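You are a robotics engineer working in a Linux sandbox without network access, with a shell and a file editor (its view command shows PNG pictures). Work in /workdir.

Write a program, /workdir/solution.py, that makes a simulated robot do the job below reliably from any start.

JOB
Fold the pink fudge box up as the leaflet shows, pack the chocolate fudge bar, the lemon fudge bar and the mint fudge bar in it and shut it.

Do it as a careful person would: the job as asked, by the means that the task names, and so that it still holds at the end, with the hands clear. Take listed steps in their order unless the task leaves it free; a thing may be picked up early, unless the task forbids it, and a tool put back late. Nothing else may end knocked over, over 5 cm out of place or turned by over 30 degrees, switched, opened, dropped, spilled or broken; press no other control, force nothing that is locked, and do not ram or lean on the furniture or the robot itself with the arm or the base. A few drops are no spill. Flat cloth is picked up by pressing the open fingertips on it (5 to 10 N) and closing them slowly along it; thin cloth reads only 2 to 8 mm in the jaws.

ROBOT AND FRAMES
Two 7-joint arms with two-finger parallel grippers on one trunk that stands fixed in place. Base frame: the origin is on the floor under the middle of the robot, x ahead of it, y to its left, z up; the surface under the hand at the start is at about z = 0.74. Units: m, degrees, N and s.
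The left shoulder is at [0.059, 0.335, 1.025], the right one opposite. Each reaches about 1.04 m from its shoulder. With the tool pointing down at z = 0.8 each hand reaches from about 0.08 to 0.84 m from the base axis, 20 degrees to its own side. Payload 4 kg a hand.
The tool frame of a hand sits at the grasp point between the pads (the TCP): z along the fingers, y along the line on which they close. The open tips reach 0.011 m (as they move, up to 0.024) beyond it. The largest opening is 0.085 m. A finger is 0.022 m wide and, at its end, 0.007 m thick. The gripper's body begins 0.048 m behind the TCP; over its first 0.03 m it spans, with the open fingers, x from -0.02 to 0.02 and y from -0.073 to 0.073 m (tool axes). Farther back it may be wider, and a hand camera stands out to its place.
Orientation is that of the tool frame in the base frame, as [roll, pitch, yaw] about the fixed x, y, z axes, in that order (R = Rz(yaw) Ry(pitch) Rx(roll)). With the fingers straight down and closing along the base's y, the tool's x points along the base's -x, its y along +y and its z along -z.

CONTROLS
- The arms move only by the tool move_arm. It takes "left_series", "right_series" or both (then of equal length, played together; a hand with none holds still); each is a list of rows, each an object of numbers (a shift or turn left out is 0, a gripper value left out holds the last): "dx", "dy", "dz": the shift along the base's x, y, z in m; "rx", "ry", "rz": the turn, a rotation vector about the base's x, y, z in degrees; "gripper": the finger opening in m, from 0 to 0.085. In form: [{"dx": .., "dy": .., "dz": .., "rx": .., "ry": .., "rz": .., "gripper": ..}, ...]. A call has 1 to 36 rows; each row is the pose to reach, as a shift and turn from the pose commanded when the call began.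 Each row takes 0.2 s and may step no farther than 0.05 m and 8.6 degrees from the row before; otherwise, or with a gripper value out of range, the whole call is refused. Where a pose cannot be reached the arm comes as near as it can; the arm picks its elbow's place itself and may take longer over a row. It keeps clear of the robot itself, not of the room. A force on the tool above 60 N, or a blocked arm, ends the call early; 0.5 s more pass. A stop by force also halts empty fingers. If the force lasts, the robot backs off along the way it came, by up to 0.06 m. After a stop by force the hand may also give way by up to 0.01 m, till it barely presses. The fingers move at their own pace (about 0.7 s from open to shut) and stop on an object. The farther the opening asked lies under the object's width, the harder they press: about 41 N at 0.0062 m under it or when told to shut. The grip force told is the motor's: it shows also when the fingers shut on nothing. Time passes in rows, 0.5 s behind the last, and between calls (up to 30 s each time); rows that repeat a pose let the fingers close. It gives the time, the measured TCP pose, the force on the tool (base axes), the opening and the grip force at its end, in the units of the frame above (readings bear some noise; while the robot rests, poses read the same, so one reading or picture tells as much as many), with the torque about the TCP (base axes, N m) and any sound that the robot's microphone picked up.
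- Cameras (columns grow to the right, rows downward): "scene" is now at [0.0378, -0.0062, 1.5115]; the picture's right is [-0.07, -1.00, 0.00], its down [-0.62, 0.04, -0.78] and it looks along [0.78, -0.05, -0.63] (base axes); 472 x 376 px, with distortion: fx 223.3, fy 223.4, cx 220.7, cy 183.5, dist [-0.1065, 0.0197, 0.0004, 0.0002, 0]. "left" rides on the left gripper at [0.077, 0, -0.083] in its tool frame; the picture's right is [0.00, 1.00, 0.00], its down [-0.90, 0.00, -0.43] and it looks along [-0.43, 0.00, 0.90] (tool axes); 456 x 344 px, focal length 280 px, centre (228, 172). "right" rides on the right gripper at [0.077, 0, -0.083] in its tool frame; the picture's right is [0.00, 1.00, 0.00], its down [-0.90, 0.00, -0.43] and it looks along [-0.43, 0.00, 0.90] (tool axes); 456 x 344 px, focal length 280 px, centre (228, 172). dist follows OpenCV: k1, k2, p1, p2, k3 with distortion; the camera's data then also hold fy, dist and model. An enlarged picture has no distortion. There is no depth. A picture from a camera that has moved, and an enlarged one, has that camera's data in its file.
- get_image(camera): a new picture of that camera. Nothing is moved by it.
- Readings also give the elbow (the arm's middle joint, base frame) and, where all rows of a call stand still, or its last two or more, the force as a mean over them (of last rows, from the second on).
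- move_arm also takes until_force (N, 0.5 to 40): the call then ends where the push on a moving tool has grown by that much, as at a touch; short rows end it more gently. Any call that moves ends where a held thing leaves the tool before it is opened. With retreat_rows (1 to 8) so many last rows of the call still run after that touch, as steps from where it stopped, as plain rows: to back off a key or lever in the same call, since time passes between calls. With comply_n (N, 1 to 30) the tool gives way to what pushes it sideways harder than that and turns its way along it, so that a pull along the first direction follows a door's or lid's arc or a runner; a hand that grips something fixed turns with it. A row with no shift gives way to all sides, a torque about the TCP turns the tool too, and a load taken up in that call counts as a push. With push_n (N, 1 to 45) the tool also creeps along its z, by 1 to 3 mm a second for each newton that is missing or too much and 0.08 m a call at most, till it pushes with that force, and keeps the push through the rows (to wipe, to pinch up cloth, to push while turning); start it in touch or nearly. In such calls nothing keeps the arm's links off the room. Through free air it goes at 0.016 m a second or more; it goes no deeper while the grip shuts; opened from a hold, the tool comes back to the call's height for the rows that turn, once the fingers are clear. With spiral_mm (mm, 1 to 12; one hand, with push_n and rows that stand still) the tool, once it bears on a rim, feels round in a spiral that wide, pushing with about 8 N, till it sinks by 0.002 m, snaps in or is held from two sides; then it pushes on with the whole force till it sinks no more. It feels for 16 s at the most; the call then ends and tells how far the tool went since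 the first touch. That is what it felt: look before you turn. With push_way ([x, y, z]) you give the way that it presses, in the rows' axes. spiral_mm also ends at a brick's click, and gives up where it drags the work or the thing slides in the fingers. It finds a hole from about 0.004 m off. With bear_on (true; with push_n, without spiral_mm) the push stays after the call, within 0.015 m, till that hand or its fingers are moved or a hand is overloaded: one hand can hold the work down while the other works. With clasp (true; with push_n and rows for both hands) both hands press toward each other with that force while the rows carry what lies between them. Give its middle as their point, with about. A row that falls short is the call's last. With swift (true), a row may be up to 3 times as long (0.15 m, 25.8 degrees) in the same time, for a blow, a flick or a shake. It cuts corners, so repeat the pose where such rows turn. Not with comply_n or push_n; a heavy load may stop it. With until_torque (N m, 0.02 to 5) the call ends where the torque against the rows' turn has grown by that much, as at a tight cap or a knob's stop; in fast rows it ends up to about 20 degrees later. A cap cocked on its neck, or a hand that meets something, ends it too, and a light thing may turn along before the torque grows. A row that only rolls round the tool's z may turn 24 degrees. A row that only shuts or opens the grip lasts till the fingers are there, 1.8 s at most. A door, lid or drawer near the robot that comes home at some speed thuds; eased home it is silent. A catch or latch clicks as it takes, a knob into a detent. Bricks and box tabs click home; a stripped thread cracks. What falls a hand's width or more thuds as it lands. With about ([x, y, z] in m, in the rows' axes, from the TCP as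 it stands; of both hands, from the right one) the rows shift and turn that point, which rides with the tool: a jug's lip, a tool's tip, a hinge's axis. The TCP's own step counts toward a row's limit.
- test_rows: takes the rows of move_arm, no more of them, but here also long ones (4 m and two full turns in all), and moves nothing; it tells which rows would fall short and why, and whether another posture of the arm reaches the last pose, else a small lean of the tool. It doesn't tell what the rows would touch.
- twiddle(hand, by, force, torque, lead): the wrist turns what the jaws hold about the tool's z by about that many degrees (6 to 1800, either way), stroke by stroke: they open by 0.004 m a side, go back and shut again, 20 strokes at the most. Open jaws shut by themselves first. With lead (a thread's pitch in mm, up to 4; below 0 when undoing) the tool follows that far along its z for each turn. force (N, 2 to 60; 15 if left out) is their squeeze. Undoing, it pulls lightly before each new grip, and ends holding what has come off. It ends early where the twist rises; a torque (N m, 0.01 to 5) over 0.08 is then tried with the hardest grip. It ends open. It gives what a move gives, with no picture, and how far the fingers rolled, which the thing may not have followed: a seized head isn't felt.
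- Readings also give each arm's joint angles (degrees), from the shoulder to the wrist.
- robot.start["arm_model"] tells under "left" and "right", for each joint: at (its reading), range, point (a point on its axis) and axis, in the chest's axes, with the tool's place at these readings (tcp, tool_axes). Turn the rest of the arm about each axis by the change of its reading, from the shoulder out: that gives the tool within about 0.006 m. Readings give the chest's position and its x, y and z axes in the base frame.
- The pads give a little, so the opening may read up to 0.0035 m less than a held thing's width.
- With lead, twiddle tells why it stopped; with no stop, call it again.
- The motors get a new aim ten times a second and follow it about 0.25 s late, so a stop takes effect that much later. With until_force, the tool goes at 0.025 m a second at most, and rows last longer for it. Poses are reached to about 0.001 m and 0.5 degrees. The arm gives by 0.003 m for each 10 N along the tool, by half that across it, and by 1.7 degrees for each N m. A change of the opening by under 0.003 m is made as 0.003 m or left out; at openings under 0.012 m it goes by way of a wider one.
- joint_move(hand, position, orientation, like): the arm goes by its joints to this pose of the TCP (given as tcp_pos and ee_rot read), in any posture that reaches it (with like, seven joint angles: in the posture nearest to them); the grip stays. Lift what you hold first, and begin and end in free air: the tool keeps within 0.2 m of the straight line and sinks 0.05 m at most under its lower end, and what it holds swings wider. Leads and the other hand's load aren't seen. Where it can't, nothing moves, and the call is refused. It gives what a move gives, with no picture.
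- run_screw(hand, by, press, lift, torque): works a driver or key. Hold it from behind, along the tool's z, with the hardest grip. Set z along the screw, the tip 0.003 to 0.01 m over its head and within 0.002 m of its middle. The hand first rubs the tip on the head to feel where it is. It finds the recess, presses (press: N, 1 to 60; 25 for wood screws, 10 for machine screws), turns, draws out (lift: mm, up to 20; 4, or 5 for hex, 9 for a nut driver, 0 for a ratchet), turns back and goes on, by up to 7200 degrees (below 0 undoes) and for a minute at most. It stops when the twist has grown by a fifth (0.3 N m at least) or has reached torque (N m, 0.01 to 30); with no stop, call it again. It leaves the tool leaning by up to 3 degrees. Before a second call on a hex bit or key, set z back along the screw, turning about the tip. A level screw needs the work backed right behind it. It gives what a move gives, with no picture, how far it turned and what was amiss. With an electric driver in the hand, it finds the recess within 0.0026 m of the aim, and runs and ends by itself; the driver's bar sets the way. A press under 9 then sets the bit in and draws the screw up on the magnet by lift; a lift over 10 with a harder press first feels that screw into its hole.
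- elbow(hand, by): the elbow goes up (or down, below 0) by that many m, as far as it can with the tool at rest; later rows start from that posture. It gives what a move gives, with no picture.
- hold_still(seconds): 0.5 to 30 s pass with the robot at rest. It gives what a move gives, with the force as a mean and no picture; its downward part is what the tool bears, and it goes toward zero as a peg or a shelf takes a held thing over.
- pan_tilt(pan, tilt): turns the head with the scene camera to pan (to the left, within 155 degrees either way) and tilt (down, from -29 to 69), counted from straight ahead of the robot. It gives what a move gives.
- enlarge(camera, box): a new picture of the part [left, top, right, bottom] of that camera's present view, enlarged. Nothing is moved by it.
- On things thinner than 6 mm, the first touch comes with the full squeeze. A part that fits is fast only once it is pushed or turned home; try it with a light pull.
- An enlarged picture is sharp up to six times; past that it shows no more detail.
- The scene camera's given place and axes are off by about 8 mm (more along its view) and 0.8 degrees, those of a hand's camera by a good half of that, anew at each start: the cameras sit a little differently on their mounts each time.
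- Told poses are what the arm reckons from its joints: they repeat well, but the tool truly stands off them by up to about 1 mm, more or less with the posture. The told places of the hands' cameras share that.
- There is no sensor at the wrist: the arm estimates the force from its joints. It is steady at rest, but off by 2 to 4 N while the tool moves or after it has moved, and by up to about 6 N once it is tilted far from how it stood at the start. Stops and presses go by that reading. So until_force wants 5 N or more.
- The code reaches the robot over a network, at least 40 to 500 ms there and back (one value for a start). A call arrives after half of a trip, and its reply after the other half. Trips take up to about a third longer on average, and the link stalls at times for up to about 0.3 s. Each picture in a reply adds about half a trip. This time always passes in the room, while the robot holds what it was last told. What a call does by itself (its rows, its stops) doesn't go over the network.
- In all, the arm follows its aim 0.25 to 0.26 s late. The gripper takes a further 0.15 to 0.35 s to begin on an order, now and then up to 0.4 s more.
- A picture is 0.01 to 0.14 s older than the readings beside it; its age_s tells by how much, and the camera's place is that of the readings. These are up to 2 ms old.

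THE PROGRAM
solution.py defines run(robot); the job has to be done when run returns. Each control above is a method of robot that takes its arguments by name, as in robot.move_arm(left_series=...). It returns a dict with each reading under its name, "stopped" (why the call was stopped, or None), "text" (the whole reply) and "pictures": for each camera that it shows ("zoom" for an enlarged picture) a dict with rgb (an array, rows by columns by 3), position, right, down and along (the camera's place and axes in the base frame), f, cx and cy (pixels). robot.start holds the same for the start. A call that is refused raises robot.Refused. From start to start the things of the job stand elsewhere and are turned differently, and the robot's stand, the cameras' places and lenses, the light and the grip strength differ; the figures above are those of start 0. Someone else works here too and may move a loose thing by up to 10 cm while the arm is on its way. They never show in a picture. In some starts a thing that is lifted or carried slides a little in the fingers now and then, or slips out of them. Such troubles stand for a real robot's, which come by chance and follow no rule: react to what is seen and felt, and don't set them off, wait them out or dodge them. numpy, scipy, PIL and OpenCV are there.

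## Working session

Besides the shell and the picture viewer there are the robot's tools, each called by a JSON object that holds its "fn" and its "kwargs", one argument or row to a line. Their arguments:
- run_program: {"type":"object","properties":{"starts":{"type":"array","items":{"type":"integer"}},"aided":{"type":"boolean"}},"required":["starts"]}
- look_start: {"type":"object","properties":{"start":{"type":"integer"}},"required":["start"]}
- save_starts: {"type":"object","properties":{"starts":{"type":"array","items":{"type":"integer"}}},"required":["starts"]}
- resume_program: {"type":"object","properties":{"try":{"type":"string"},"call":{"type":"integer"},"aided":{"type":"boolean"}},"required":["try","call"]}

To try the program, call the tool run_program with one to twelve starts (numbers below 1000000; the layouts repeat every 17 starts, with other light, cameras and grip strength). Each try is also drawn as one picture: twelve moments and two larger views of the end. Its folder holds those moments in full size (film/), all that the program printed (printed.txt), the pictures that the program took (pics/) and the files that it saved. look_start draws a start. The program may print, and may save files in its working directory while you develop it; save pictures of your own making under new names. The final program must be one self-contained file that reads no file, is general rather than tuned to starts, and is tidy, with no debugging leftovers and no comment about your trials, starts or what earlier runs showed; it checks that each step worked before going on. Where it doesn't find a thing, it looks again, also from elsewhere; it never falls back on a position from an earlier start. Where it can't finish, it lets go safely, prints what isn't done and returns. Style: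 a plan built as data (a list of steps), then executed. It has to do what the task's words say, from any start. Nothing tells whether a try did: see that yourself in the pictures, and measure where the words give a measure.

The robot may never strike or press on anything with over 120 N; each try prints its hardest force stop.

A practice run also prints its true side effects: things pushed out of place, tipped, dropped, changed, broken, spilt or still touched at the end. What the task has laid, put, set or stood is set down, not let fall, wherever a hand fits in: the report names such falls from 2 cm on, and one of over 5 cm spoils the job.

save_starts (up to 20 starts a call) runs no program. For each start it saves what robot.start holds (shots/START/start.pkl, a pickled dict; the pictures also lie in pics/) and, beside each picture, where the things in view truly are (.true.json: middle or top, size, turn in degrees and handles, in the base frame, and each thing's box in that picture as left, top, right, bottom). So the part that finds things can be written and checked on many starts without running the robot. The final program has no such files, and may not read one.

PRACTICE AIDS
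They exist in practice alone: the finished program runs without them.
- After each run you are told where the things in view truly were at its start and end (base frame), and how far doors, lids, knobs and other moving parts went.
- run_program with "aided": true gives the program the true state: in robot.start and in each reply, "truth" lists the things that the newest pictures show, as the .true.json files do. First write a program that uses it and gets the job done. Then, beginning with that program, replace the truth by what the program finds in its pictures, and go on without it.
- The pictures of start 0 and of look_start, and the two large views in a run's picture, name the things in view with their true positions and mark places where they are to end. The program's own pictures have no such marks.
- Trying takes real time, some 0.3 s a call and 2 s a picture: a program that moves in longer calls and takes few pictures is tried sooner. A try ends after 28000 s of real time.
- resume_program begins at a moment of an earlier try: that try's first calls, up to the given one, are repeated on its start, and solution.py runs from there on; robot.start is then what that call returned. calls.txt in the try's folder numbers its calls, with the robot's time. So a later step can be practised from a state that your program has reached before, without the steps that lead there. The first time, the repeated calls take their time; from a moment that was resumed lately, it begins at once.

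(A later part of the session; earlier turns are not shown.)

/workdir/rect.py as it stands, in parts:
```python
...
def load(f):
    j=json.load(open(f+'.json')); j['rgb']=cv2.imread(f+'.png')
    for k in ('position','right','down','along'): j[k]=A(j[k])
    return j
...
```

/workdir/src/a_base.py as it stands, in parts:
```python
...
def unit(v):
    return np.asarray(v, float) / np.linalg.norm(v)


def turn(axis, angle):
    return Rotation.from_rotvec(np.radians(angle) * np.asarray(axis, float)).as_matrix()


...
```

{"fn": "run_program", "kwargs": {
  "starts": [4,7,8],
  "aided": true
}}

```text
start 4: the program ran to its end; ended at 56 s after 29 calls; force stops 0; side effects: none; picture: runs/046_start4/film.png
truly, at the start (base frame, m): pink fudge box middle [0.607, 0.24, 0.741], turned 165.0 degrees; chocolate fudge bar middle [0.816, 0.257, 0.753], turned -87.0 degrees; pink fudge box inside top [0.606, 0.239, 0.743], turned 165.0 degrees; lemon fudge bar middle [0.809, 0.105, 0.753], turned -101.0 degrees; mint fudge bar middle [0.799, -0.139, 0.753], turned 103.0 degrees; pink fudge box lid flap middle [0.524, -0.071, 0.741], turned to 0.0 degrees (shut 90.0, open 0.0); cake pillar middle [0.53, -0.295, 0.767], turned -90.0 degrees; cake pillar middle [0.598, -0.295, 0.767], turned -90.0 degrees; pink fudge box right front ear middle [0.532, 0.376, 0.741], turned to -0.0 degrees (shut 90.0, open 0.0); pink fudge box lid middle [0.551, 0.028, 0.741], turned to 0.0 degrees (shut 90.0, open 0.0); pink fudge box left lid wing middle [0.643, 0.0, 0.741], turned to 0.0 degrees (shut 90.0, open 0.0); cake pillar middle [0.53, -0.357, 0.767], turned -90.0 degrees; pink fudge box right side middle [0.503, 0.268, 0.741], turned to -0.0 degrees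 (shut 90.0, open 0.0); pink fudge box right lid wing middle [0.456, 0.05, 0.741], turned to 0.0 degrees (shut 90.0, open 0.0); cake pillar middle [0.598, -0.357, 0.767], turned -90.0 degrees; pink fudge box front wall middle [0.636, 0.349, 0.741], turned to -0.0 degrees (shut 90.0, open 0.0)
truly, at the end (base frame, m): pink fudge box middle [0.583, 0.241, 0.741], turned 168.0 degrees; chocolate fudge bar middle [0.816, 0.257, 0.753], turned -87.0 degrees; pink fudge box inside top [0.583, 0.239, 0.743], turned 168.0 degrees; lemon fudge bar middle [0.809, 0.105, 0.753], turned -101.0 degrees; mint fudge bar middle [0.799, -0.139, 0.753], turned 103.0 degrees; small cake tier middle [0.54, -0.435, 0.764], turned -90.0 degrees; cake pillar middle [0.53, -0.357, 0.767], turned -90.0 degrees; pink fudge box right front ear middle [0.502, 0.373, 0.742], turned to 0.0 degrees (shut 90.0, open 0.0); cake pillar middle [0.598, -0.357, 0.767], turned -90.0 degrees; cake pillar middle [0.53, -0.295, 0.767], turned -90.0 degrees; pink fudge box inner wall middle [0.618, 0.407, 0.742], turned to 0.0 degrees (shut 90.0, open 0.0); pink fudge box wall top middle [0.612, 0.379, 0.742], turned to 0.0 degrees (shut 90.0, open 0.0); pink fudge box front wall middle [0.606, 0.351, 0.742], turned to 0.0 degrees (shut 90.0, open 0.0); pink fudge box right side middle [0.478, 0.263, 0.742], turned to 0.1 degrees (shut 90.0, open 0.0); cake pillar middle [0.598, -0.295, 0.767], turned -90.0 degrees; letter o tile middle [0.678, 0.593, 0.753], turned -81.0 degrees
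truly, parts that move: pink fudge box lid flap turns from 90 (shut) to 0 (open) degrees: 0 at the start, 0 to 0 on the way, 0 at the end; pink fudge box right front ear turns from 90 (shut) to 0 (open) degrees: -0 at the start, -0 to -0 on the way, 0 at the end; pink fudge box lid turns from 90 (shut) to 0 (open) degrees: 0 at the start, 0 to 0 on the way, 0 at the end; pink fudge box left lid wing turns from 90 (shut) to 0 (open) degrees: 0 at the start, 0 to 0 on the way, 0 at the end; pink fudge box right side turns from 90 (shut) to 0 (open) degrees: -0 at the start, -0 to 0.1 on the way, 0.1 at the end; pink fudge box right lid wing turns from 90 (shut) to 0 (open) degrees: 0 at the start, 0 to 0 on the way, 0 at the end; pink fudge box front wall turns from 90 (shut) to 0 (open) degrees: -0 at the start, -0 to 0.1 on the way, 0 at the end; pink fudge box back wall turns from 90 (shut) to 0 (open) degrees: -0 at the start, -0 to -0 on the way, -0 at the end
True [0.60693445 0.24006751 0.74335499] [-0.6 -1.3  2.4]
[0.60743219 0.2395323  0.74282669] [-6.6  0.  15.9]
[0.58356385 0.23998092 0.74222093] [ 5.9  0.6 12.6]
[0.607, 0.24, 0.741] 165.0 [0.583, 0.241, 0.741] 168.0

start 7: the program ran to its end; ended at 56 s after 30 calls; force stops 0; side effects: none; picture: runs/046_start7/film.png
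truly, at the start (base frame, m): pink fudge box middle [0.537, 0.165, 0.741], turned 21.0 degrees; chocolate fudge bar middle [0.73, 0.133, 0.753], turned 130.0 degrees; pink fudge box inside top [0.536, 0.166, 0.743], turned 21.0 degrees; lemon fudge bar middle [0.725, -0.094, 0.753], turned 83.0 degrees; mint fudge bar middle [0.598, -0.132, 0.753], turned 103.0 degrees; cake pillar middle [0.48, -0.345, 0.767], turned -90.0 degrees; cake pillar middle [0.548, -0.345, 0.767], turned -90.0 degrees; pink fudge box back wall middle [0.498, 0.27, 0.741], turned to 0.0 degrees (shut 90.0, open 0.0); pink fudge box lid middle [0.46, 0.37, 0.741], turned to 0.0 degrees (shut 90.0, open 0.0); cake pillar middle [0.48, -0.407, 0.767], turned -90.0 degrees; cake pillar middle [0.548, -0.407, 0.767], turned -90.0 degrees; pink fudge box left back ear middle [0.398, 0.232, 0.741], turned to 0.0 degrees (shut 90.0, open 0.0); pink fudge box left lid wing middle [0.368, 0.339, 0.741], turned to 0.0 degrees (shut 90.0, open 0.0); pink fudge box left front ear middle [0.477, 0.022, 0.741], turned to -0.0 degrees (shut 90.0, open 0.0); pink fudge box inner wall middle [0.597, 0.006, 0.741], turned to 0.0 degrees (shut 90.0, open 0.0); pink fudge box right lid wing middle [0.549, 0.407, 0.741], turned to 0.0 degrees (shut 90.0, open 0.0)
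truly, at the end (base frame, m): pink fudge box middle [0.513, 0.161, 0.741], turned 22.0 degrees; chocolate fudge bar middle [0.73, 0.133, 0.753], turned 130.0 degrees; pink fudge box inside top [0.513, 0.163, 0.743], turned 22.0 degrees; lemon fudge bar middle [0.725, -0.094, 0.753], turned 83.0 degrees; mint fudge bar middle [0.598, -0.132, 0.753], turned 103.0 degrees; small cake tier middle [0.49, -0.485, 0.764], turned -90.0 degrees; pink fudge box lid flap middle [0.392, 0.459, 0.741], turned to 0.0 degrees (shut 90.0, open 0.0); cake pillar middle [0.48, -0.407, 0.767], turned -90.0 degrees; cake pillar middle [0.548, -0.407, 0.767], turned -90.0 degrees; cake pillar middle [0.48, -0.345, 0.767], turned -90.0 degrees; pink fudge box lid middle [0.431, 0.365, 0.741], turned to 0.0 degrees (shut 90.0, open 0.0); pink fudge box right lid wing middle [0.519, 0.404, 0.742], turned to 0.0 degrees (shut 90.0, open 0.0); cake pillar middle [0.548, -0.345, 0.767], turned -90.0 degrees; pink fudge box left lid wing middle [0.34, 0.331, 0.741], turned to 0.0 degrees (shut 90.0, open 0.0); letter o tile middle [0.628, 0.543, 0.753], turned -81.0 degrees; letter r tile middle [0.628, 0.6, 0.753], turned -86.0 degrees
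truly, parts that move: pink fudge box back wall turns from 90 (shut) to 0 (open) degrees: 0 at the start, 0 to 0 on the way, -0 at the end; pink fudge box lid turns from 90 (shut) to 0 (open) degrees: 0 at the start, 0 to 0 on the way, 0 at the end; pink fudge box left back ear turns from 90 (shut) to 0 (open) degrees: 0 at the start, 0 to 0.1 on the way, 0.1 at the end; pink fudge box left lid wing turns from 90 (shut) to 0 (open) degrees: 0 at the start, 0 to 0 on the way, 0 at the end; pink fudge box left front ear turns from 90 (shut) to 0 (open) degrees: -0 at the start, -0 to -0 on the way, 0 at the end; pink fudge box inner wall turns from 90 (shut) to 0 (open) degrees: 0 at the start, 0 to 0 on the way, -0 at the end; pink fudge box right lid wing turns from 90 (shut) to 0 (open) degrees: 0 at the start, 0 to 0 on the way, 0 at the end; pink fudge box lid flap turns from 90 (shut) to 0 (open) degrees: -0 at the start, -0 to -0 on the way, 0 at the end
True [0.53690034 0.16566543 0.74305497] [-0.4 -0.2  2.3]
[0.53736367 0.16459586 0.74261268] [-5.   1.4 17.1]
[0.51261248 0.16290853 0.74172048] [ 4.5 -1.9 13.7]
[0.537, 0.165, 0.741] 21.0 [0.513, 0.161, 0.741] 22.0

start 8: the program ran to its end; ended at 58 s after 30 calls; force stops 0; side effects: none; picture: runs/046_start8/film.png
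truly, at the start (base frame, m): pink fudge box middle [0.602, 0.224, 0.741], turned 175.0 degrees; chocolate fudge bar middle [0.761, 0.224, 0.753], turned -91.0 degrees; pink fudge box inside top [0.602, 0.222, 0.743], turned 175.0 degrees; lemon fudge bar middle [0.747, 0.078, 0.753], turned -102.0 degrees; mint fudge bar middle [0.743, -0.072, 0.753], turned -100.0 degrees; pink fudge box right front ear middle [0.506, 0.346, 0.741], turned to -0.0 degrees (shut 90.0, open 0.0); pink fudge box front wall middle [0.612, 0.336, 0.741], turned to -0.0 degrees (shut 90.0, open 0.0); pink fudge box wall top middle [0.615, 0.365, 0.741], turned to -0.0 degrees (shut 90.0, open 0.0); pink fudge box right side middle [0.495, 0.234, 0.741], turned to -0.0 degrees (shut 90.0, open 0.0); pink fudge box inner wall middle [0.617, 0.393, 0.741], turned to -0.0 degrees (shut 90.0, open 0.0); pink fudge box right lid wing middle [0.485, 0.011, 0.741], turned to 0.0 degrees (shut 90.0, open 0.0); pink fudge box left front ear middle [0.719, 0.326, 0.741], turned to -0.0 degrees (shut 90.0, open 0.0); pink fudge box lid flap middle [0.573, -0.096, 0.741], turned to 0.0 degrees (shut 90.0, open 0.0); pink fudge box lid middle [0.582, 0.006, 0.741], turned to 0.0 degrees (shut 90.0, open 0.0); pink fudge box left side middle [0.709, 0.214, 0.741], turned to -0.0 degrees (shut 90.0, open 0.0); pink fudge box right back ear middle [0.485, 0.123, 0.741], turned to 0.0 degrees (shut 90.0, open 0.0)
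truly, at the end (base frame, m): pink fudge box middle [0.579, 0.224, 0.742], turned 178.0 degrees; chocolate fudge bar middle [0.761, 0.224, 0.753], turned -91.0 degrees; pink fudge box inside top [0.579, 0.222, 0.743], turned 178.0 degrees; lemon fudge bar middle [0.747, 0.078, 0.753], turned -102.0 degrees; mint fudge bar middle [0.743, -0.072, 0.753], turned -100.0 degrees; small cake tier middle [0.49, -0.435, 0.764], turned -90.0 degrees; cake pillar middle [0.48, -0.357, 0.767], turned -90.0 degrees; cake pillar middle [0.548, -0.357, 0.767], turned -90.0 degrees; pink fudge box right front ear middle [0.476, 0.34, 0.742], turned to 0.0 degrees (shut 90.0, open 0.0); cake pillar middle [0.48, -0.295, 0.767], turned -90.0 degrees; pink fudge box inner wall middle [0.585, 0.393, 0.742], turned to 0.0 degrees (shut 90.0, open 0.0); letter o tile middle [0.628, 0.593, 0.753], turned -81.0 degrees; pink fudge box wall top middle [0.584, 0.365, 0.742], turned to 0.0 degrees (shut 90.0, open 0.0); cake pillar middle [0.548, -0.295, 0.767], turned -90.0 degrees; letter r tile middle [0.628, 0.65, 0.753], turned -86.0 degrees; pink fudge box front wall middle [0.583, 0.336, 0.742], turned to 0.0 degrees (shut 90.0, open 0.0)
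truly, parts that move: pink fudge box right front ear turns from 90 (shut) to 0 (open) degrees: -0 at the start, -0 to -0 on the way, 0 at the end; pink fudge box front wall turns from 90 (shut) to 0 (open) degrees: -0 at the start, -0 to 0.3 on the way, 0 at the end; pink fudge box wall top turns from 90 (shut) to 0 (open) degrees: -0 at the start, -0 to -0 on the way, 0 at the end; pink fudge box right side turns from 90 (shut) to 0 (open) degrees: -0 at the start, -0 to 0.1 on the way, 0.1 at the end; pink fudge box inner wall turns from 90 (shut) to 0 (open) degrees: -0 at the start, -0 to -0 on the way, 0 at the end; pink fudge box right lid wing turns from 90 (shut) to 0 (open) degrees: 0 at the start, 0 to 0 on the way, 0 at the end; pink fudge box left front ear turns from 90 (shut) to 0 (open) degrees: -0 at the start, -0 to -0 on the way, 0 at the end; pink fudge box lid flap turns from 90 (shut) to 0 (open) degrees: 0 at the start, 0 to 0 on the way, 0 at the end
True [0.6015     0.22413264 0.74259962] [0.1 0.8 1.5]
[0.60299575 0.22393616 0.74231268] [-2.3  0.4 13.9]
[0.57771327 0.22336254 0.74168101] [ 4.9  0.3 11.2]
[0.602, 0.224, 0.741] 175.0 [0.579, 0.224, 0.742] 178.0
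```

```bash
cd /workdir
python3 - <<'E'
import pickle,cv2,numpy as np
rows=[]
for s in (4,7,8):
    am,log=pickle.load(open(f'runs/046_start{s}/log.pkl','rb'))
    rows.append(np.hstack([cv2.resize(log[i]['pic']['rgb'][:,:,::-1],(400,310)) for i in (1,8,2,3,7)]))
cv2.imwrite('v/m.png',np.vstack(rows))
print({k:v for k,v in log[2]['pic'].items() if k!='rgb'})
E
```

```text
{'position': array([0.5495, 0.0391, 1.0654]), 'right': array([-0.967 , -0.2549,  0.    ]), 'down': array([-0.23  ,  0.873 ,  0.4301]), 'along': array([-0.1096,  0.4159, -0.9028]), 'f': 279.8, 'cx': 228.0, 'cy': 172.0, 'age_s': 0.052}
```

View /workdir/v/m.png

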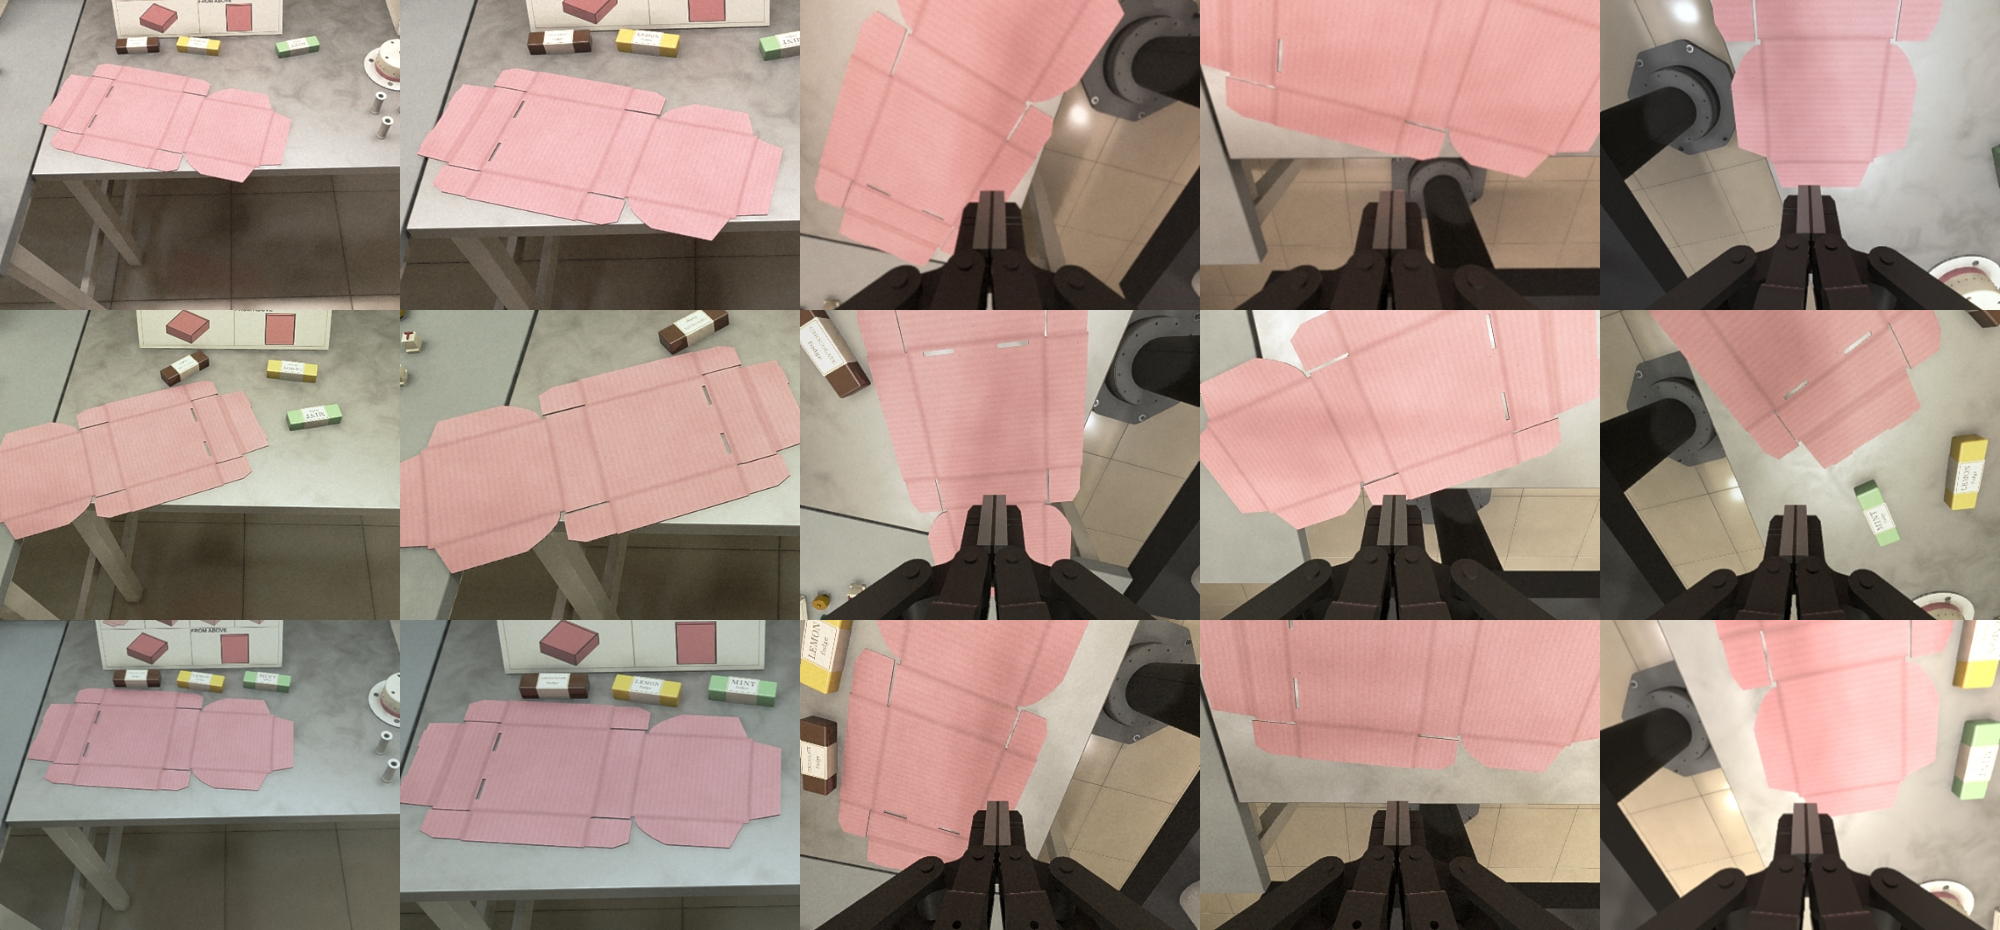

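```bash
cd /workdir; python3 - <<'E'
import pickle,cv2,numpy as np
ims=[]
for s in (4,7,8):
    am,log=pickle.load(open(f'runs/046_start{s}/log.pkl','rb'))
    ims+=[log[i]['pic']['rgb'] for i in (1,7)]
for s in (3,10,11,12,13,15): ims.append(pickle.load(open(f'shots/{s}/start.pkl','rb'))['pictures']['scene']['rgb'][70:258,100:336])
for f in ('044_start16/s0','044_start16/s3','042_start16/t','036_start16/g0'): ims.append(cv2.imread(f'runs/{f}.png')[:,:,::-1])
out=[]
for im in ims:
    I=im.astype(np.float32); R,G,B=I.transpose(2,0,1)
    M=R-1.7*G+0.7*B
    g=np.clip((M+20)*2.2,0,255).astype(np.uint8)
    out.append(cv2.resize(cv2.applyColorMap(g,cv2.COLORMAP_JET),(400,310)))
    print(np.percentile(M,[10,50,97]).round(),end=' ')
cv2.imwrite('v/m.png',np.vstack([np.hstack(out[i:i+4]) for i in range(0,16,4)]))
E
```

```text
[-2.  2. 56.] [-3.  1. 57.] [-16.  -7.  41.] [-10.  -3.  49.] [-13.  -7.  43.] [-2.  2. 70.] [-1.  2. 58.] [-5.  0. 51.] [-2.  1. 67.] [-7. -2. 45.] [ 3.  7. 59.] [-7. -3. 53.] [ 6. 11. 71.] [ 6. 12. 72.] [ 8. 13. 67.] [ 5. 11. 68.] 
```

View /workdir/v/m.png

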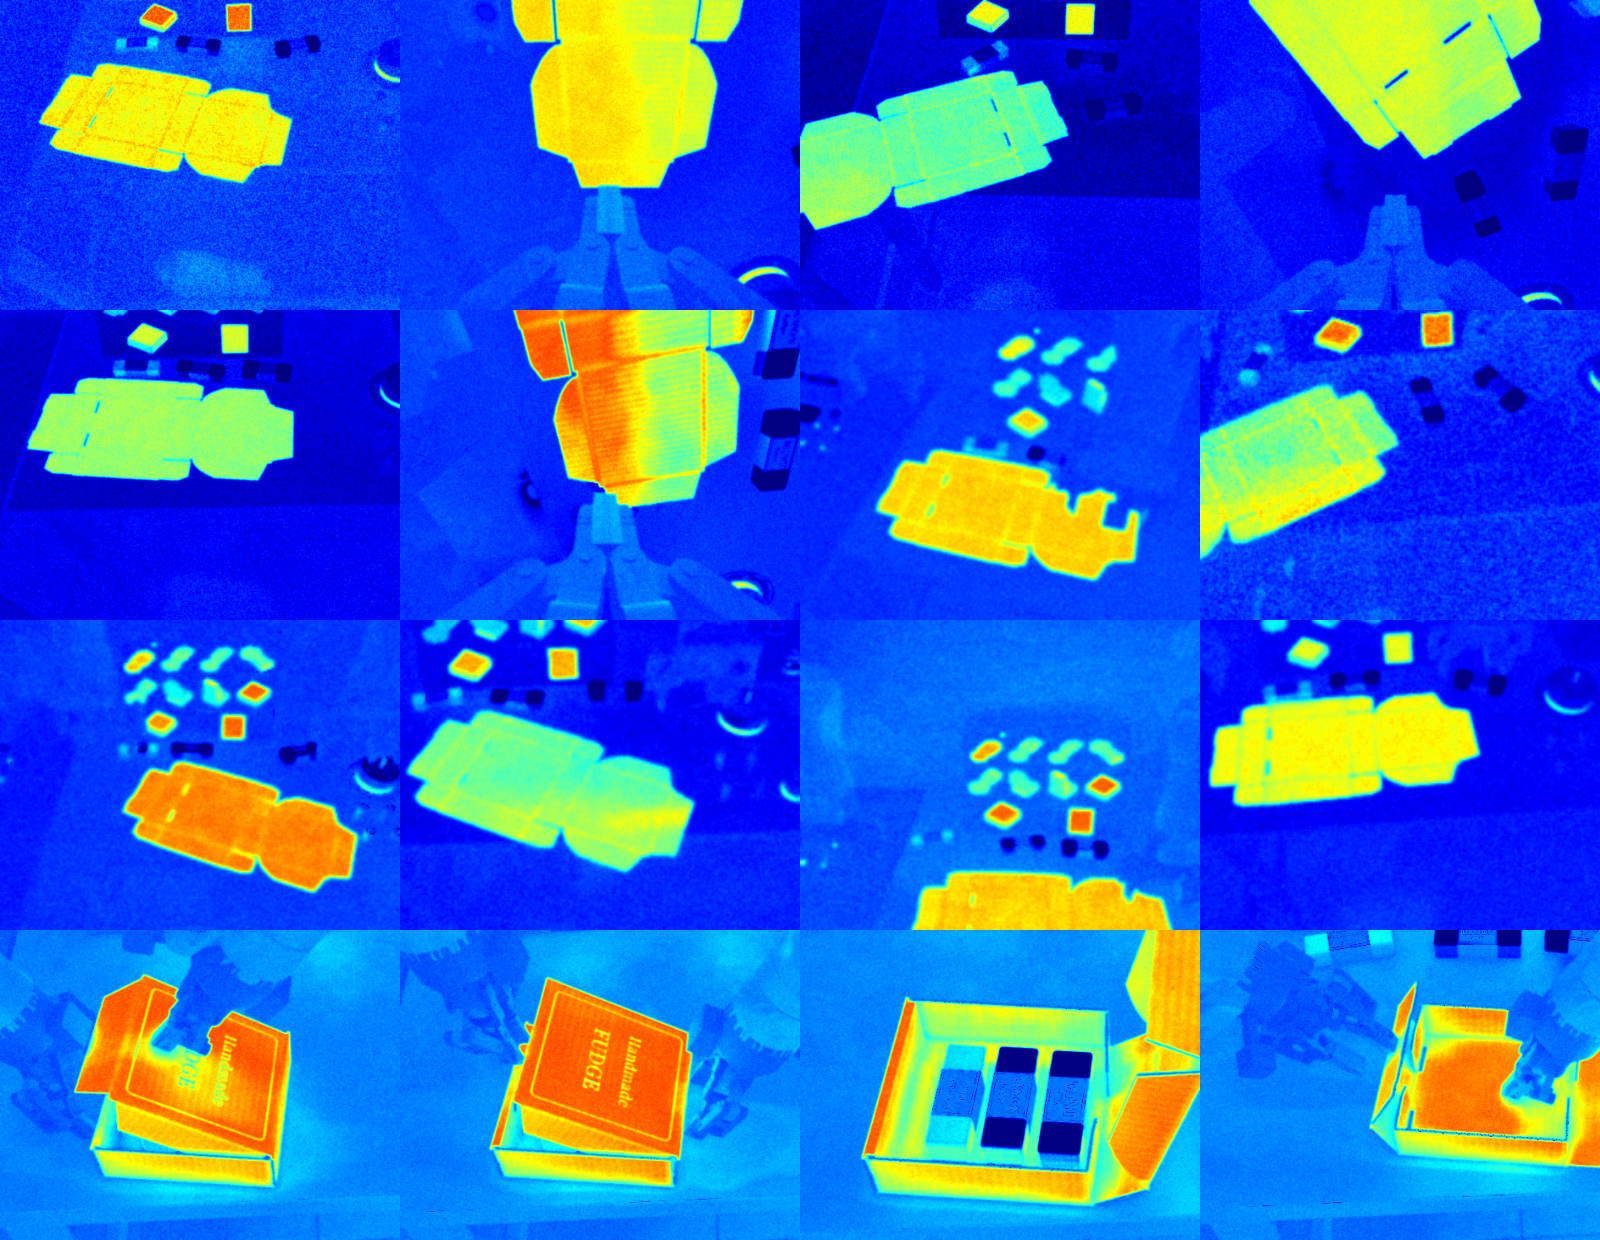

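```bash
cd /workdir; cat > src/c_card.py <<'E'


# ------------------------------------------------------------------ the card

TABLE = 0.74
CARD = 0.003
SIDE_X, EAR_Y, WING_X = 0.0816, 0.0833, 0.077          # the creases of the flat blank
FRONT_Y, TOP_Y, INNER_Y = -0.0866, -0.1377, -0.1444
BACK_Y, LID_Y, FLAP_Y = 0.0866, 0.1375, 0.3004
WALL, FLAP = 0.0508, 0.042                             # from a crease to the free edge


def across(*stations):
    """The outline through (half width, y) stations on both sides of the middle."""
    return [(x, y) for x, y in stations] + [(-x, y) for x, y in reversed(stations)]


class Panel:
    """A convex piece of the blank, hinged on its parent along the crease through `crease`."""

    def __init__(self, parent, crease, outward, outline):
        self.parent, self.crease, self.axis = parent, vec(*crease, 0), np.cross(vec(*outward, 0), Z)
        corners = np.array([(x, y, 0) for x, y in outline])
        if np.cross(corners[1] - corners[0], corners[2] - corners[1])[2] < 0:
            corners = corners[::-1]
        self.corners, self.runs = corners, np.roll(corners, -1, 0) - corners
        self.normals = np.array([unit(np.cross(run, Z)) for run in self.runs])

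    def covers(self, points, margin=0.0):
        return (points @ self.normals.T - (self.corners * self.normals).sum(1) < margin).all(-1)


def make_panels():
    panels = {
        "floor": Panel(None, (0, 0), (0, 1), across((SIDE_X, FRONT_Y), (SIDE_X, BACK_Y))),
        "front wall": Panel("floor", (0, FRONT_Y), (0, -1), across((0.0805, TOP_Y), (0.0805, FRONT_Y))),
        "wall top": Panel("front wall", (0, TOP_Y), (0, -1), across((0.0775, INNER_Y), (0.0775, TOP_Y))),
        "inner wall": Panel("wall top", (0, INNER_Y), (0, -1), across((0.075, -0.1915), (0.0775, INNER_Y))),
        "back wall": Panel("floor", (0, BACK_Y), (0, 1), across((0.0805, BACK_Y), (0.0805, LID_Y))),
        "lid": Panel("back wall", (0, LID_Y), (0, 1), across((WING_X, LID_Y), (WING_X, FLAP_Y))),
        "flap": Panel("lid", (0, FLAP_Y), (0, 1), across((0.070, FLAP_Y), (0.059, 0.342)))}
    side = [(SIDE_X, -EAR_Y), (0.132, -EAR_Y), (0.132, EAR_Y), (SIDE_X, EAR_Y)]
    ear = [(0.0835, EAR_Y), (0.1305, EAR_Y), (0.1305, 0.122), (0.120, 0.141), (0.0835, 0.141)]
    wing = [(WING_X, 0.141), (0.095, 0.150), (0.110, 0.168), (0.119, 0.190), (0.119, 0.277), (WING_X, 0.293)]
    for where, sx in (("near", 1), ("far", -1)):
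        panels[where + " side"] = Panel("floor", (sx * SIDE_X, 0), (sx, 0), [(sx * x, y) for x, y in side])
        panels[where + " wing"] = Panel("lid", (sx * WING_X, 0), (sx, 0), [(sx * x, y) for x, y in wing])
        for end, sy in (("front", -1), ("back", 1)):
            panels[f"{where} {end} ear"] = Panel(where + " side", (0, sy * EAR_Y), (0, sy),
                                                 [(sx * x, sy * y) for x, y in ear])
    return panels


def make_rim(panels):
    """Points along all outlines: their panel, place, outward normal and whether the card is cut there."""
    rim = []
    for index, panel in enumerate(panels.values()):
        for corner, run, normal in zip(panel.corners, panel.runs, panel.normals):
            count = int(np.linalg.norm(run) / 0.005)
            for k in range(1, count):
                point = corner + run * k / count
                cut = not any(other.covers(point + 0.0003 * normal) for other in panels.values())
                rim.append((index, point, normal, cut))
    return [np.array(column) for column in zip(*rim)]


PANELS = make_panels()
RIM_PANEL, RIM_POINT, RIM_NORMAL, RIM_CUT = make_rim(PANELS)


class Box:
    """Where the box lies (x, y, yaw) and how far each panel is folded up."""

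    def __init__(self, values, mirror):
        self.values, self.mirror = {**dict.fromkeys(PANELS, 0.0), **values}, mirror
        self.origin = vec(values["x"], values["y"], TABLE)
        self.axes = turn(Z, values["yaw"]) @ np.diag([mirror, 1, 1])

    def __getitem__(self, name):
        return self.values[name]

    def but(self, changes):
        return Box({**self.values, **changes}, self.mirror)

    def world(self, point):
        return self.origin + np.asarray(point) @ self.axes.T

    def local(self, point):
        return (point - self.origin) @ self.axes

    def frames(self):
        """For each panel the axes and the origin that take the flat blank's middle plane to the world."""
        frames = {None: (self.axes, self.world(CARD / 2 * Z))}
        for name, panel in PANELS.items():
            axes, origin = frames[panel.parent]
            folded = axes @ turn(panel.axis, self[name])
            frames[name] = folded, origin + (axes - folded) @ panel.crease
        return [np.array(column) for column in zip(*(frames[name] for name in PANELS))]

    def faces(self, eye):
        """As frames, but for the face of each panel that is seen from the eye."""
        axes, origins = self.frames()
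        facing = np.sign(((eye - origins) * axes[:, :, 2]).sum(1))
        return axes, origins + CARD / 2 * facing[:, None] * axes[:, :, 2]

    def outlines(self, eye):
        return [origin + panel.corners @ axes.T for panel, axes, origin in zip(PANELS.values(), *self.faces(eye))]

    def first_hit(self, eye, points):
        """How far along the rays from the eye to the points (1 at the points) the card is first met."""
        nearest = np.full(len(points), np.inf)
        for panel, axes, origin in zip(PANELS.values(), *self.faces(eye)):
            start, rays = (eye - origin) @ axes, (points - eye) @ axes
            part = -start[2] / np.where(np.abs(rays[:, 2]) < 1e-9, 1e-9, rays[:, 2])
            met = panel.covers(start + part[:, None] * rays, 0.0005) & (part > 0)
            nearest = np.where(met, np.minimum(nearest, part), nearest)
        return nearest
E
cat > src/d_sight.py <<'E'


# ------------------------------------------------------------------ seeing the card

PLACE = ("x", "y", "yaw")


def sample(image, pixels, outside=0):
    """The image's values at an array of (column, row) places."""
    flat = np.clip(pixels, -1e4, 1e4).astype(np.float32).reshape(len(pixels), -1, 2)
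    values = cv2.remap(image, flat, None, cv2.INTER_LINEAR, borderValue=outside)
    return values.reshape(pixels.shape[:-1] + image.shape[2:])


def fill(image, corners, value=1):
    cv2.fillConvexPoly(image, np.round(np.clip(corners, -1e4, 1e4) * 16).astype(np.int32), value, shift=4)


class View:
    """A picture with its camera. `error` is how the camera truly sits: a shift and a turn in its own axes."""

    def __init__(self, picture, error, blockers=()):
        self.picture = picture
        self.correct(error)
        self.rgb = picture["rgb"].astype(np.float32)
        pink = cv2.GaussianBlur(self.rgb @ np.float32([1, -1.7, 0.7]), (0, 0), 0.7)
        ground, card = np.percentile(pink, [25, 96])
        self.pink = (pink - np.float32(ground)) / np.float32(max(card - ground, 35))
        self.clear = np.ones(pink.shape, np.float32)
        for centre, radius in blockers:
            depth = (centre - self.eye) @ self.axes[:, 2]
            if depth > radius:
                pixel = self.project(centre)
                slant = np.linalg.norm(centre - self.eye) / depth
                if slant < 2.5:
                    cv2.circle(self.clear, (int(pixel[0]), int(pixel[1])), int(picture["f"] * radius * slant / depth), 0, -1)

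    def correct(self, error):
        told = np.array([self.picture[k] for k in ("right", "down", "along")]).T
        self.eye, self.axes = self.picture["position"] + told @ error[:3], told @ turn(error[3:], 1)

    def project(self, points):
        seen = (points - self.eye) @ self.axes
        x, y = (seen[..., k] / np.maximum(seen[..., 2], 1e-3) for k in (0, 1))
        if "dist" in self.picture:
            k1, k2, p1, p2, k3 = self.picture["dist"]
            r = x * x + y * y
            bend = 1 + r * (k1 + r * (k2 + r * k3))
            x, y = x * bend + 2 * p1 * x * y + p2 * (r + 2 * x * x), y * bend + p1 * (r + 2 * y * y) + 2 * p2 * x * y
        f = self.picture["f"]
        return np.stack([self.picture["cx"] + f * x, self.picture["cy"] + self.picture.get("fy", f) * y], -1) - 0.5

    def rim(self, box, chosen=slice(None)):
        axes, origins = box.faces(self.eye)
        axes = axes[RIM_PANEL[chosen]]
        points = origins[RIM_PANEL[chosen]] + np.einsum("nij,nj->ni", axes, RIM_POINT[chosen])
        return points, np.einsum("nij,nj->ni", axes, RIM_NORMAL[chosen]), axes[:, :, 2]

    def borders(self, box):
        """The rim points at which the pink should be seen to end: their numbers, pixels and outward normals."""
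        points, outward, upward = self.rim(box)
        sight = (points - self.eye) / np.linalg.norm(points - self.eye, axis=1)[:, None]
        square = np.abs((sight * upward).sum(1))
        shown = (box.first_hit(self.eye, points) > 0.995) & (square > 0.12)
        free = np.isinf(box.first_hit(self.eye, points + outward * (0.004 / np.maximum(square, 0.3))[:, None]))
        flutes = RIM_CUT & ((sight * outward).sum(1) < -0.45) & (box.first_hit(self.eye, points + 0.005 * outward) > 1.01)
        pixels = self.project(points)
        run = self.project(points + 0.001 * np.cross(upward, outward)) - pixels
        normals = run[:, ::-1] * [1, -1] / np.linalg.norm(run, axis=1)[:, None].clip(1e-6)
        normals *= np.sign(((self.project(points + 0.001 * outward) - pixels) * normals).sum(1))[:, None]
        clear = np.minimum(sample(self.clear, pixels + 4 * normals), sample(self.clear, pixels - 4 * normals)) > 0.99
        chosen = np.flatnonzero(shown & (free | flutes) & clear)
        return chosen, pixels[chosen], normals[chosen]

    def falls(self, pixels, normals, offsets):
        """How much the pink falls off, outward, at these offsets from each pixel."""
        line = pixels[:, None] + offsets[:, None] * normals[:, None]
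        along = (normals[:, ::-1] * [1, -1])[:, None]
        return sum(sample(self.pink, line + k * along - normals[:, None]) -
                   sample(self.pink, line + k * along + normals[:, None]) for k in (-1, 0, 1)) / 3

    def match(self, box, window):
        """Where the pink truly ends near each border: numbers of rim points, pixels and normals."""
        chosen, pixels, normals = self.borders(box)
        if not len(chosen):
            return chosen, pixels, normals
        offsets = np.arange(-window, window + 0.1, 0.5)
        falls = self.falls(pixels, normals, offsets)
        best = np.argmax(falls * (1 - 0.5 * np.abs(offsets) / window), 1).clip(1, len(offsets) - 2)
        before, peak, after = (falls[np.arange(len(best)), best + k] for k in (-1, 0, 1))
        offset = offsets[best] + 0.25 * np.clip((after - before) / np.maximum(2 * peak - before - after, 1e-6), -2, 2)
        good = peak > 0.15
        return chosen[good], (pixels + offset[:, None] * normals)[good], normals[good]

    def misfit(self, box, matches):
        chosen, pixels, normals = matches
        return ((self.project(self.rim(box, chosen)[0]) - pixels) * normals).sum(1)

    def support(self, box):
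        """For each border, from 0 to 1, how clearly the picture has it."""
        chosen, pixels, normals = self.borders(box)
        if not len(chosen):
            return chosen, np.zeros(0)
        return chosen, np.clip(self.falls(pixels, normals, np.arange(-1.5, 1.6, 0.75)).max(1) / 0.3, 0, 1)

    def score(self, box):
        return (self.support(box)[1] - 0.45).sum()

    def trusts(self, box):
        support = self.support(box)[1]
        return len(support) > 50 and support.mean() > 0.62

    def fit(self, box, names=PLACE, windows=(10, 5, 3)):
        """The box with the named values adjusted so that its borders lie on the picture's."""
        scales = np.array([0.01 if name in "xy" else 5.0 for name in names])
        for window in windows:
            matches, start = self.match(box, window), box
            if len(matches[0]) < 20:
                break

            def moved(by):
                return start.but({name: start[name] + step for name, step in zip(names, by * scales)})

            box = moved(least_squares(lambda by: np.r_[self.misfit(moved(by), matches), 0.5 * by], np.zeros(len(names)),
                                      loss="soft_l1", f_scale=window / 8, max_nfev=12).x)
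        return box

    def search(self, box, yaws):
        """The place on the table, at one of these yaws, where the box's shape best covers the pink."""
        plan = Plan(0.005)
        pixels = self.project(plan.points)
        pink = (np.clip(sample(self.pink, pixels) * 4 - 1, 0, 1) * 2 - 1) * sample(self.clear, pixels)
        pink = cv2.copyMakeBorder(pink, 40, 40, 40, 40, cv2.BORDER_CONSTANT)
        best = (-np.inf, box)
        for yaw in yaws:
            trial = box.but({"yaw": yaw})
            shadows = [plan.cell(self.eye + (o - self.eye) * ((TABLE - self.eye[2]) / (o[:, 2:] - self.eye[2])))
                       for o in trial.outlines(self.eye)]
            low, high = np.vstack(shadows).min(0), np.vstack(shadows).max(0)
            shape = np.zeros(np.ceil(high - low + 1).astype(int)[::-1], np.float32)
            for shadow in shadows:
                fill(shape, shadow - low)
            _, score, _, corner = cv2.minMaxLoc(cv2.matchTemplate(pink, shape, cv2.TM_CCORR))
            dy, dx = (np.array(corner) - 40 - low) * plan.pitch
            best = max(best, (score, trial.but({"x": box["x"] + dx, "y": box["y"] + dy})), key=lambda b: b[0])
        return best[1]

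    def scan(self, box, name):
        """The box with this one fold at the angle that the picture supports best."""
        trials = [box.but({name: angle}) for angle in np.r_[box[name], -6:130:3]]
        return max(trials, key=lambda trial: self.score(trial) - 0.02 * abs(trial[name] - box[name]))


class Plan:
    """A grid over the table top, rows along x and columns along y."""

    LOW, HIGH = vec(0.25, -0.65), vec(1.0, 0.65)

    def __init__(self, pitch):
        self.pitch = pitch
        x, y = np.meshgrid(*(np.arange(low, high, pitch) for low, high in zip(self.LOW, self.HIGH)), indexing="ij")
        self.points = np.stack([x, y, np.full_like(x, TABLE)], -1)

    def cell(self, points):
        return ((points[..., :2] - self.LOW) / self.pitch)[..., ::-1]


def calibrate(box, views, spreads, move_box):
    """Find how cameras truly sit from their views ({camera: [views]}) of the flat blank, and where it lies."""
    cameras = list(views)
    scales = np.r_[0.01, 0.01, 1.0, np.concatenate([np.repeat(spreads, 3) for _ in cameras])]
    weights = np.r_[np.full(3, 0.1 if move_box else 1e4), np.full(6 * len(cameras), 2.0)]
    every = [view for camera in cameras for view in views[camera]]

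    def apply(guess):
        values = guess * scales
        errors = dict(zip(cameras, values[3:].reshape(-1, 6)))
        for camera in cameras:
            for view in views[camera]:
                view.correct(errors[camera])
        return box.but({name: box[name] + by for name, by in zip(PLACE, values)}), errors

    def misfit(guess):
        trial = apply(guess)[0]
        return np.concatenate([view.misfit(trial, m) for view, m in zip(every, matches)] + [guess * weights])

    guess = np.zeros(len(scales))
    matches = [view.match(view.fit(view.search(box, box["yaw"] + np.arange(-4, 5, 2))), 5) for view in every]
    for window in (5, 3, 3):
        guess = least_squares(misfit, guess, loss="soft_l1", f_scale=0.5, max_nfev=15).x
        matches = [view.match(apply(guess)[0], window) for view in every]
    return apply(guess)
E
cat > vt.py <<'E'
import pickle,sys,time,glob
exec(''.join(open(f).read() for f in sorted(glob.glob('/workdir/src/[abcd]_*.py'))))
np.set_printoptions(precision=2,suppress=True,linewidth=200)
def overlay(v,box,sc=2):
    im=cv2.resize(v.picture['rgb'][:,:,::-1]*(0.6+0.4*v.clear[...,None]),None,fx=sc,fy=sc,interpolation=cv2.INTER_CUBIC).clip(0,255).astype(np.uint8)
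    ch,px,n=v.borders(box); su=v.support(box)[1]
    for p,s in zip(px,su): cv2.circle(im,tuple(int(round(k*16)) for k in ((p+.5)*sc-.5)),20,(255,0,0) if s>.5 else (0,255,255),-1,shift=4)
    return im
def own(reading,h):
    R=Rotation.from_euler('xyz',reading[h+'_ee_rot'],degrees=True).as_matrix(); p=vec(*reading[h+'_tcp_pos'])
    return [(p+R@vec(0,y,z),r) for y,z,r in((0,.015,.018),(0,0,.02),(0,-.02,.024),(.04,-.035,.025),(-.04,-.035,.025))]
def mirror_of(yaw): return 1 if cos(yaw)<0 else -1
def survey(log):
    v=View(log[0]['pic'],np.zeros(6))
    b=v.search(Box(dict(x=.55,y=0,yaw=0),1),np.arange(0,360,5)); b=Box(b.values,mirror_of(b['yaw'])); b=v.fit(b)
    V={h:[View(l['pic'],np.zeros(6),own(l['reading'],h)) for l in log if l['cam']==h] for h in SIDE}
    return b,V
E
cat > t1.py <<'E'
from vt import *
ims=[]; res={}
for s in (4,7,8):
    am,log=pickle.load(open(f'runs/046_start{s}/log.pkl','rb')); t0=time.time()
    tr=[t for t in log[0]['truth'] if t['name']=='pink fudge box'][0]
    b,V=survey(log); print(s,tr['centre'],tr['yaw'],'rough',[round(b[k],4) for k in PLACE],time.time()-t0)
    for hs in (['left'],['right'],['left','right']):
        for h in hs:
            for v in V[h]: v.correct(np.zeros(6))
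        b2,E=calibrate(b,{h:V[h] for h in hs},(0.005,0.5),True); print(hs,[round(b2[k],4) for k in PLACE],{h:e*[1e3,1e3,1e3,1,1,1] for h,e in E.items()},[round(np.median(abs(v.misfit(b2,v.match(b2,3)))),2) for h in hs for v in V[h]])
    S=[View(log[i]['pic'],np.zeros(6)) for i in (1,8)]
    _,E=calibrate(b2,{'scene':S},(0.008,0.8),False); print(E['scene']*[1e3,1e3,1e3,1,1,1],[round(np.median(abs(v.misfit(b2,v.match(b2,3)))),2) for v in S],time.time()-t0)
    v=View(log[9]['pic'],E['scene']); b3=v.fit(v.search(b2,b2['yaw']+np.arange(-20,21,4))); tr=[t for t in log[9]['truth'] if t['name']=='pink fudge box'][0]; print('after',[round(b3[k],4) for k in PLACE],tr['centre'],tr['yaw'],v.support(b3)[1].mean())
    ims.append(np.hstack([cv2.resize(overlay(x,b2),(800,620)) for x in (S[1],V['left'][0])]))
    pickle.dump((b2,V,S),open(f'v/cal{s}.pkl','wb'))
cv2.imwrite('v/m.png',np.vstack(ims[:2]))
E
python3 t1.py
```

```text
4 [0.607, 0.24, 0.741] 165.0 rough [np.float64(0.6212), np.float64(0.251), np.float64(166.5052)] 0.15900397300720215
['left'] [np.float64(0.6051), np.float64(0.2388), np.float64(164.9818)] {'left': array([ 3.11, -1.23, 11.15,  0.19,  0.08,  0.02])} [np.float64(0.23), np.float64(0.26), np.float64(0.16)]
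['right'] [np.float64(0.6061), np.float64(0.2383), np.float64(164.8836)] {'right': array([ 0.72,  1.7 , -1.29,  0.46, -1.24, -0.12])} [np.float64(0.22), np.float64(0.2), np.float64(0.45)]
['left', 'right'] [np.float64(0.6051), np.float64(0.2388), np.float64(165.093)] {'left': array([ 2.94, -1.62, 10.9 ,  0.15,  0.13, -0.08]), 'right': array([ 0.13,  1.86, -1.27,  0.48, -1.14, -0.32])} [np.float64(0.29), np.float64(0.28), np.float64(0.16), np.float64(0.22), np.float64(0.21), np.float64(0.39)]
[-2.37  6.17 15.23 -0.87  0.61  1.2 ] [np.float64(0.24), np.float64(0.28)] 1.9120311737060547
after [np.float64(0.5815), np.float64(0.2391), np.float64(168.0317)] [0.583, 0.241, 0.741] 168.0 0.9992462
7 [0.537, 0.165, 0.741] 21.0 rough [np.float64(0.5584), np.float64(0.1683), np.float64(19.7696)] 0.15079283714294434
['left'] [np.float64(0.5373), np.float64(0.1647), np.float64(21.0422)] {'left': array([ 3.47,  1.01,  3.69,  0.05, -0.36, -0.22])} [np.float64(0.21), np.float64(0.41), np.float64(0.2)]
['right'] [np.float64(0.5378), np.float64(0.1612), np.float64(20.2862)] {'right': array([ 1.39, -3.4 , -2.42,  0.52, -0.05,  0.26])} [np.float64(0.44), np.float64(0.25), np.float64(0.26)]
['left', 'right'] [np.float64(0.5369), np.float64(0.1627), np.float64(20.4423)] {'left': array([ 4.9 ,  3.35,  4.52,  0.34, -0.56,  0.39]), 'right': array([ 0.9 , -6.38, -2.26,  0.09, -0.02, -0.02])} [np.float64(0.29), np.float64(0.29), np.float64(0.4), np.float64(0.81), np.float64(0.31), np.float64(0.26)]
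[ 2.35 12.29  2.38 -0.36 -0.09 -0.68] [np.float64(0.23), np.float64(0.27)] 1.876845359802246
after [np.float64(0.5136), np.float64(0.1593), np.float64(21.9177)] [0.513, 0.161, 0.741] 22.0 1.0
8 [0.602, 0.224, 0.741] 175.0 rough [np.float64(0.6107), np.float64(0.2467), np.float64(176.1647)] 0.15184903144836426
['left'] [np.float64(0.6016), np.float64(0.2226), np.float64(173.9982)] {'left': array([ 1.04,  0.48, -7.89, -0.17,  0.03,  0.45])} [np.float64(0.19), np.float64(0.32), np.float64(0.15)]
['right'] [np.float64(0.6023), np.float64(0.2221), np.float64(174.33)] {'right': array([-1.5 ,  1.06,  5.  ,  0.13, -0.2 ,  0.45])} [np.float64(0.31), np.float64(0.3), np.float64(0.42)]
['left', 'right'] [np.float64(0.6013), np.float64(0.2227), np.float64(174.5263)] {'left': array([-0.34, -0.78, -8.42, -0.34,  0.28,  0.02]), 'right': array([-2.28,  1.2 ,  5.17,  0.15, -0.07,  0.2 ])} [np.float64(0.18), np.float64(0.43), np.float64(0.13), np.float64(0.27), np.float64(0.34), np.float64(0.38)]
[ 4.74  5.42  4.37 -0.49  0.98  1.27] [np.float64(0.25), np.float64(0.3)] 1.7842309474945068
after [np.float64(0.5784), np.float64(0.2225), np.float64(177.4271)] [0.579, 0.224, 0.742] 178.0 0.99923843
```

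```bash
cd /workdir; cat > t2.py <<'E'
from vt import *
# rectified average of the pinkness in the box frame, with the model outline
acc=0;wt=0; k=3000
ys=np.arange(-0.21,0.355,1/k); xs=np.arange(-0.145,0.145,1/k)
for s in (4,7,8):
    b,V,S=pickle.load(open(f'v/cal{s}.pkl','rb'))
    Yg,Xg=np.meshgrid(ys,xs); P=b.world(np.stack([Xg,Yg,0*Xg+.003],-1))
    for v in V['left']+V['right']:
        px=v.project(P); w=sample(v.clear,px)*(sample(cv2.erode(np.pad(v.clear[3:-3,3:-3],3),np.ones((5,5))),px)>.99)
        g=sample(v.rgb,px); acc=acc+g*w[...,None]; wt=wt+w
im=(acc/np.maximum(wt,1e-3)[...,None])[:,:,::-1].clip(0,255).astype(np.uint8).copy()
for p in PANELS.values():
    q=np.c_[(p.corners[:,1]+.21)*k,(p.corners[:,0]+.145)*k]
    q=q[:] ; 
    if p.corners[:,0].max()>0: cv2.polylines(im,[np.round(q*16).astype(np.int32)],True,(255,0,0),1,shift=4)
cv2.imwrite('v/m.png',im)
E
sed -i 's/^np.set_printoptions(precision=2,suppress=True,linewidth=200)/np.set_printoptions(precision=2,suppress=True,linewidth=200,legacy="1.25")/' vt.py; python3 t2.py
```

```text
(no output)
```

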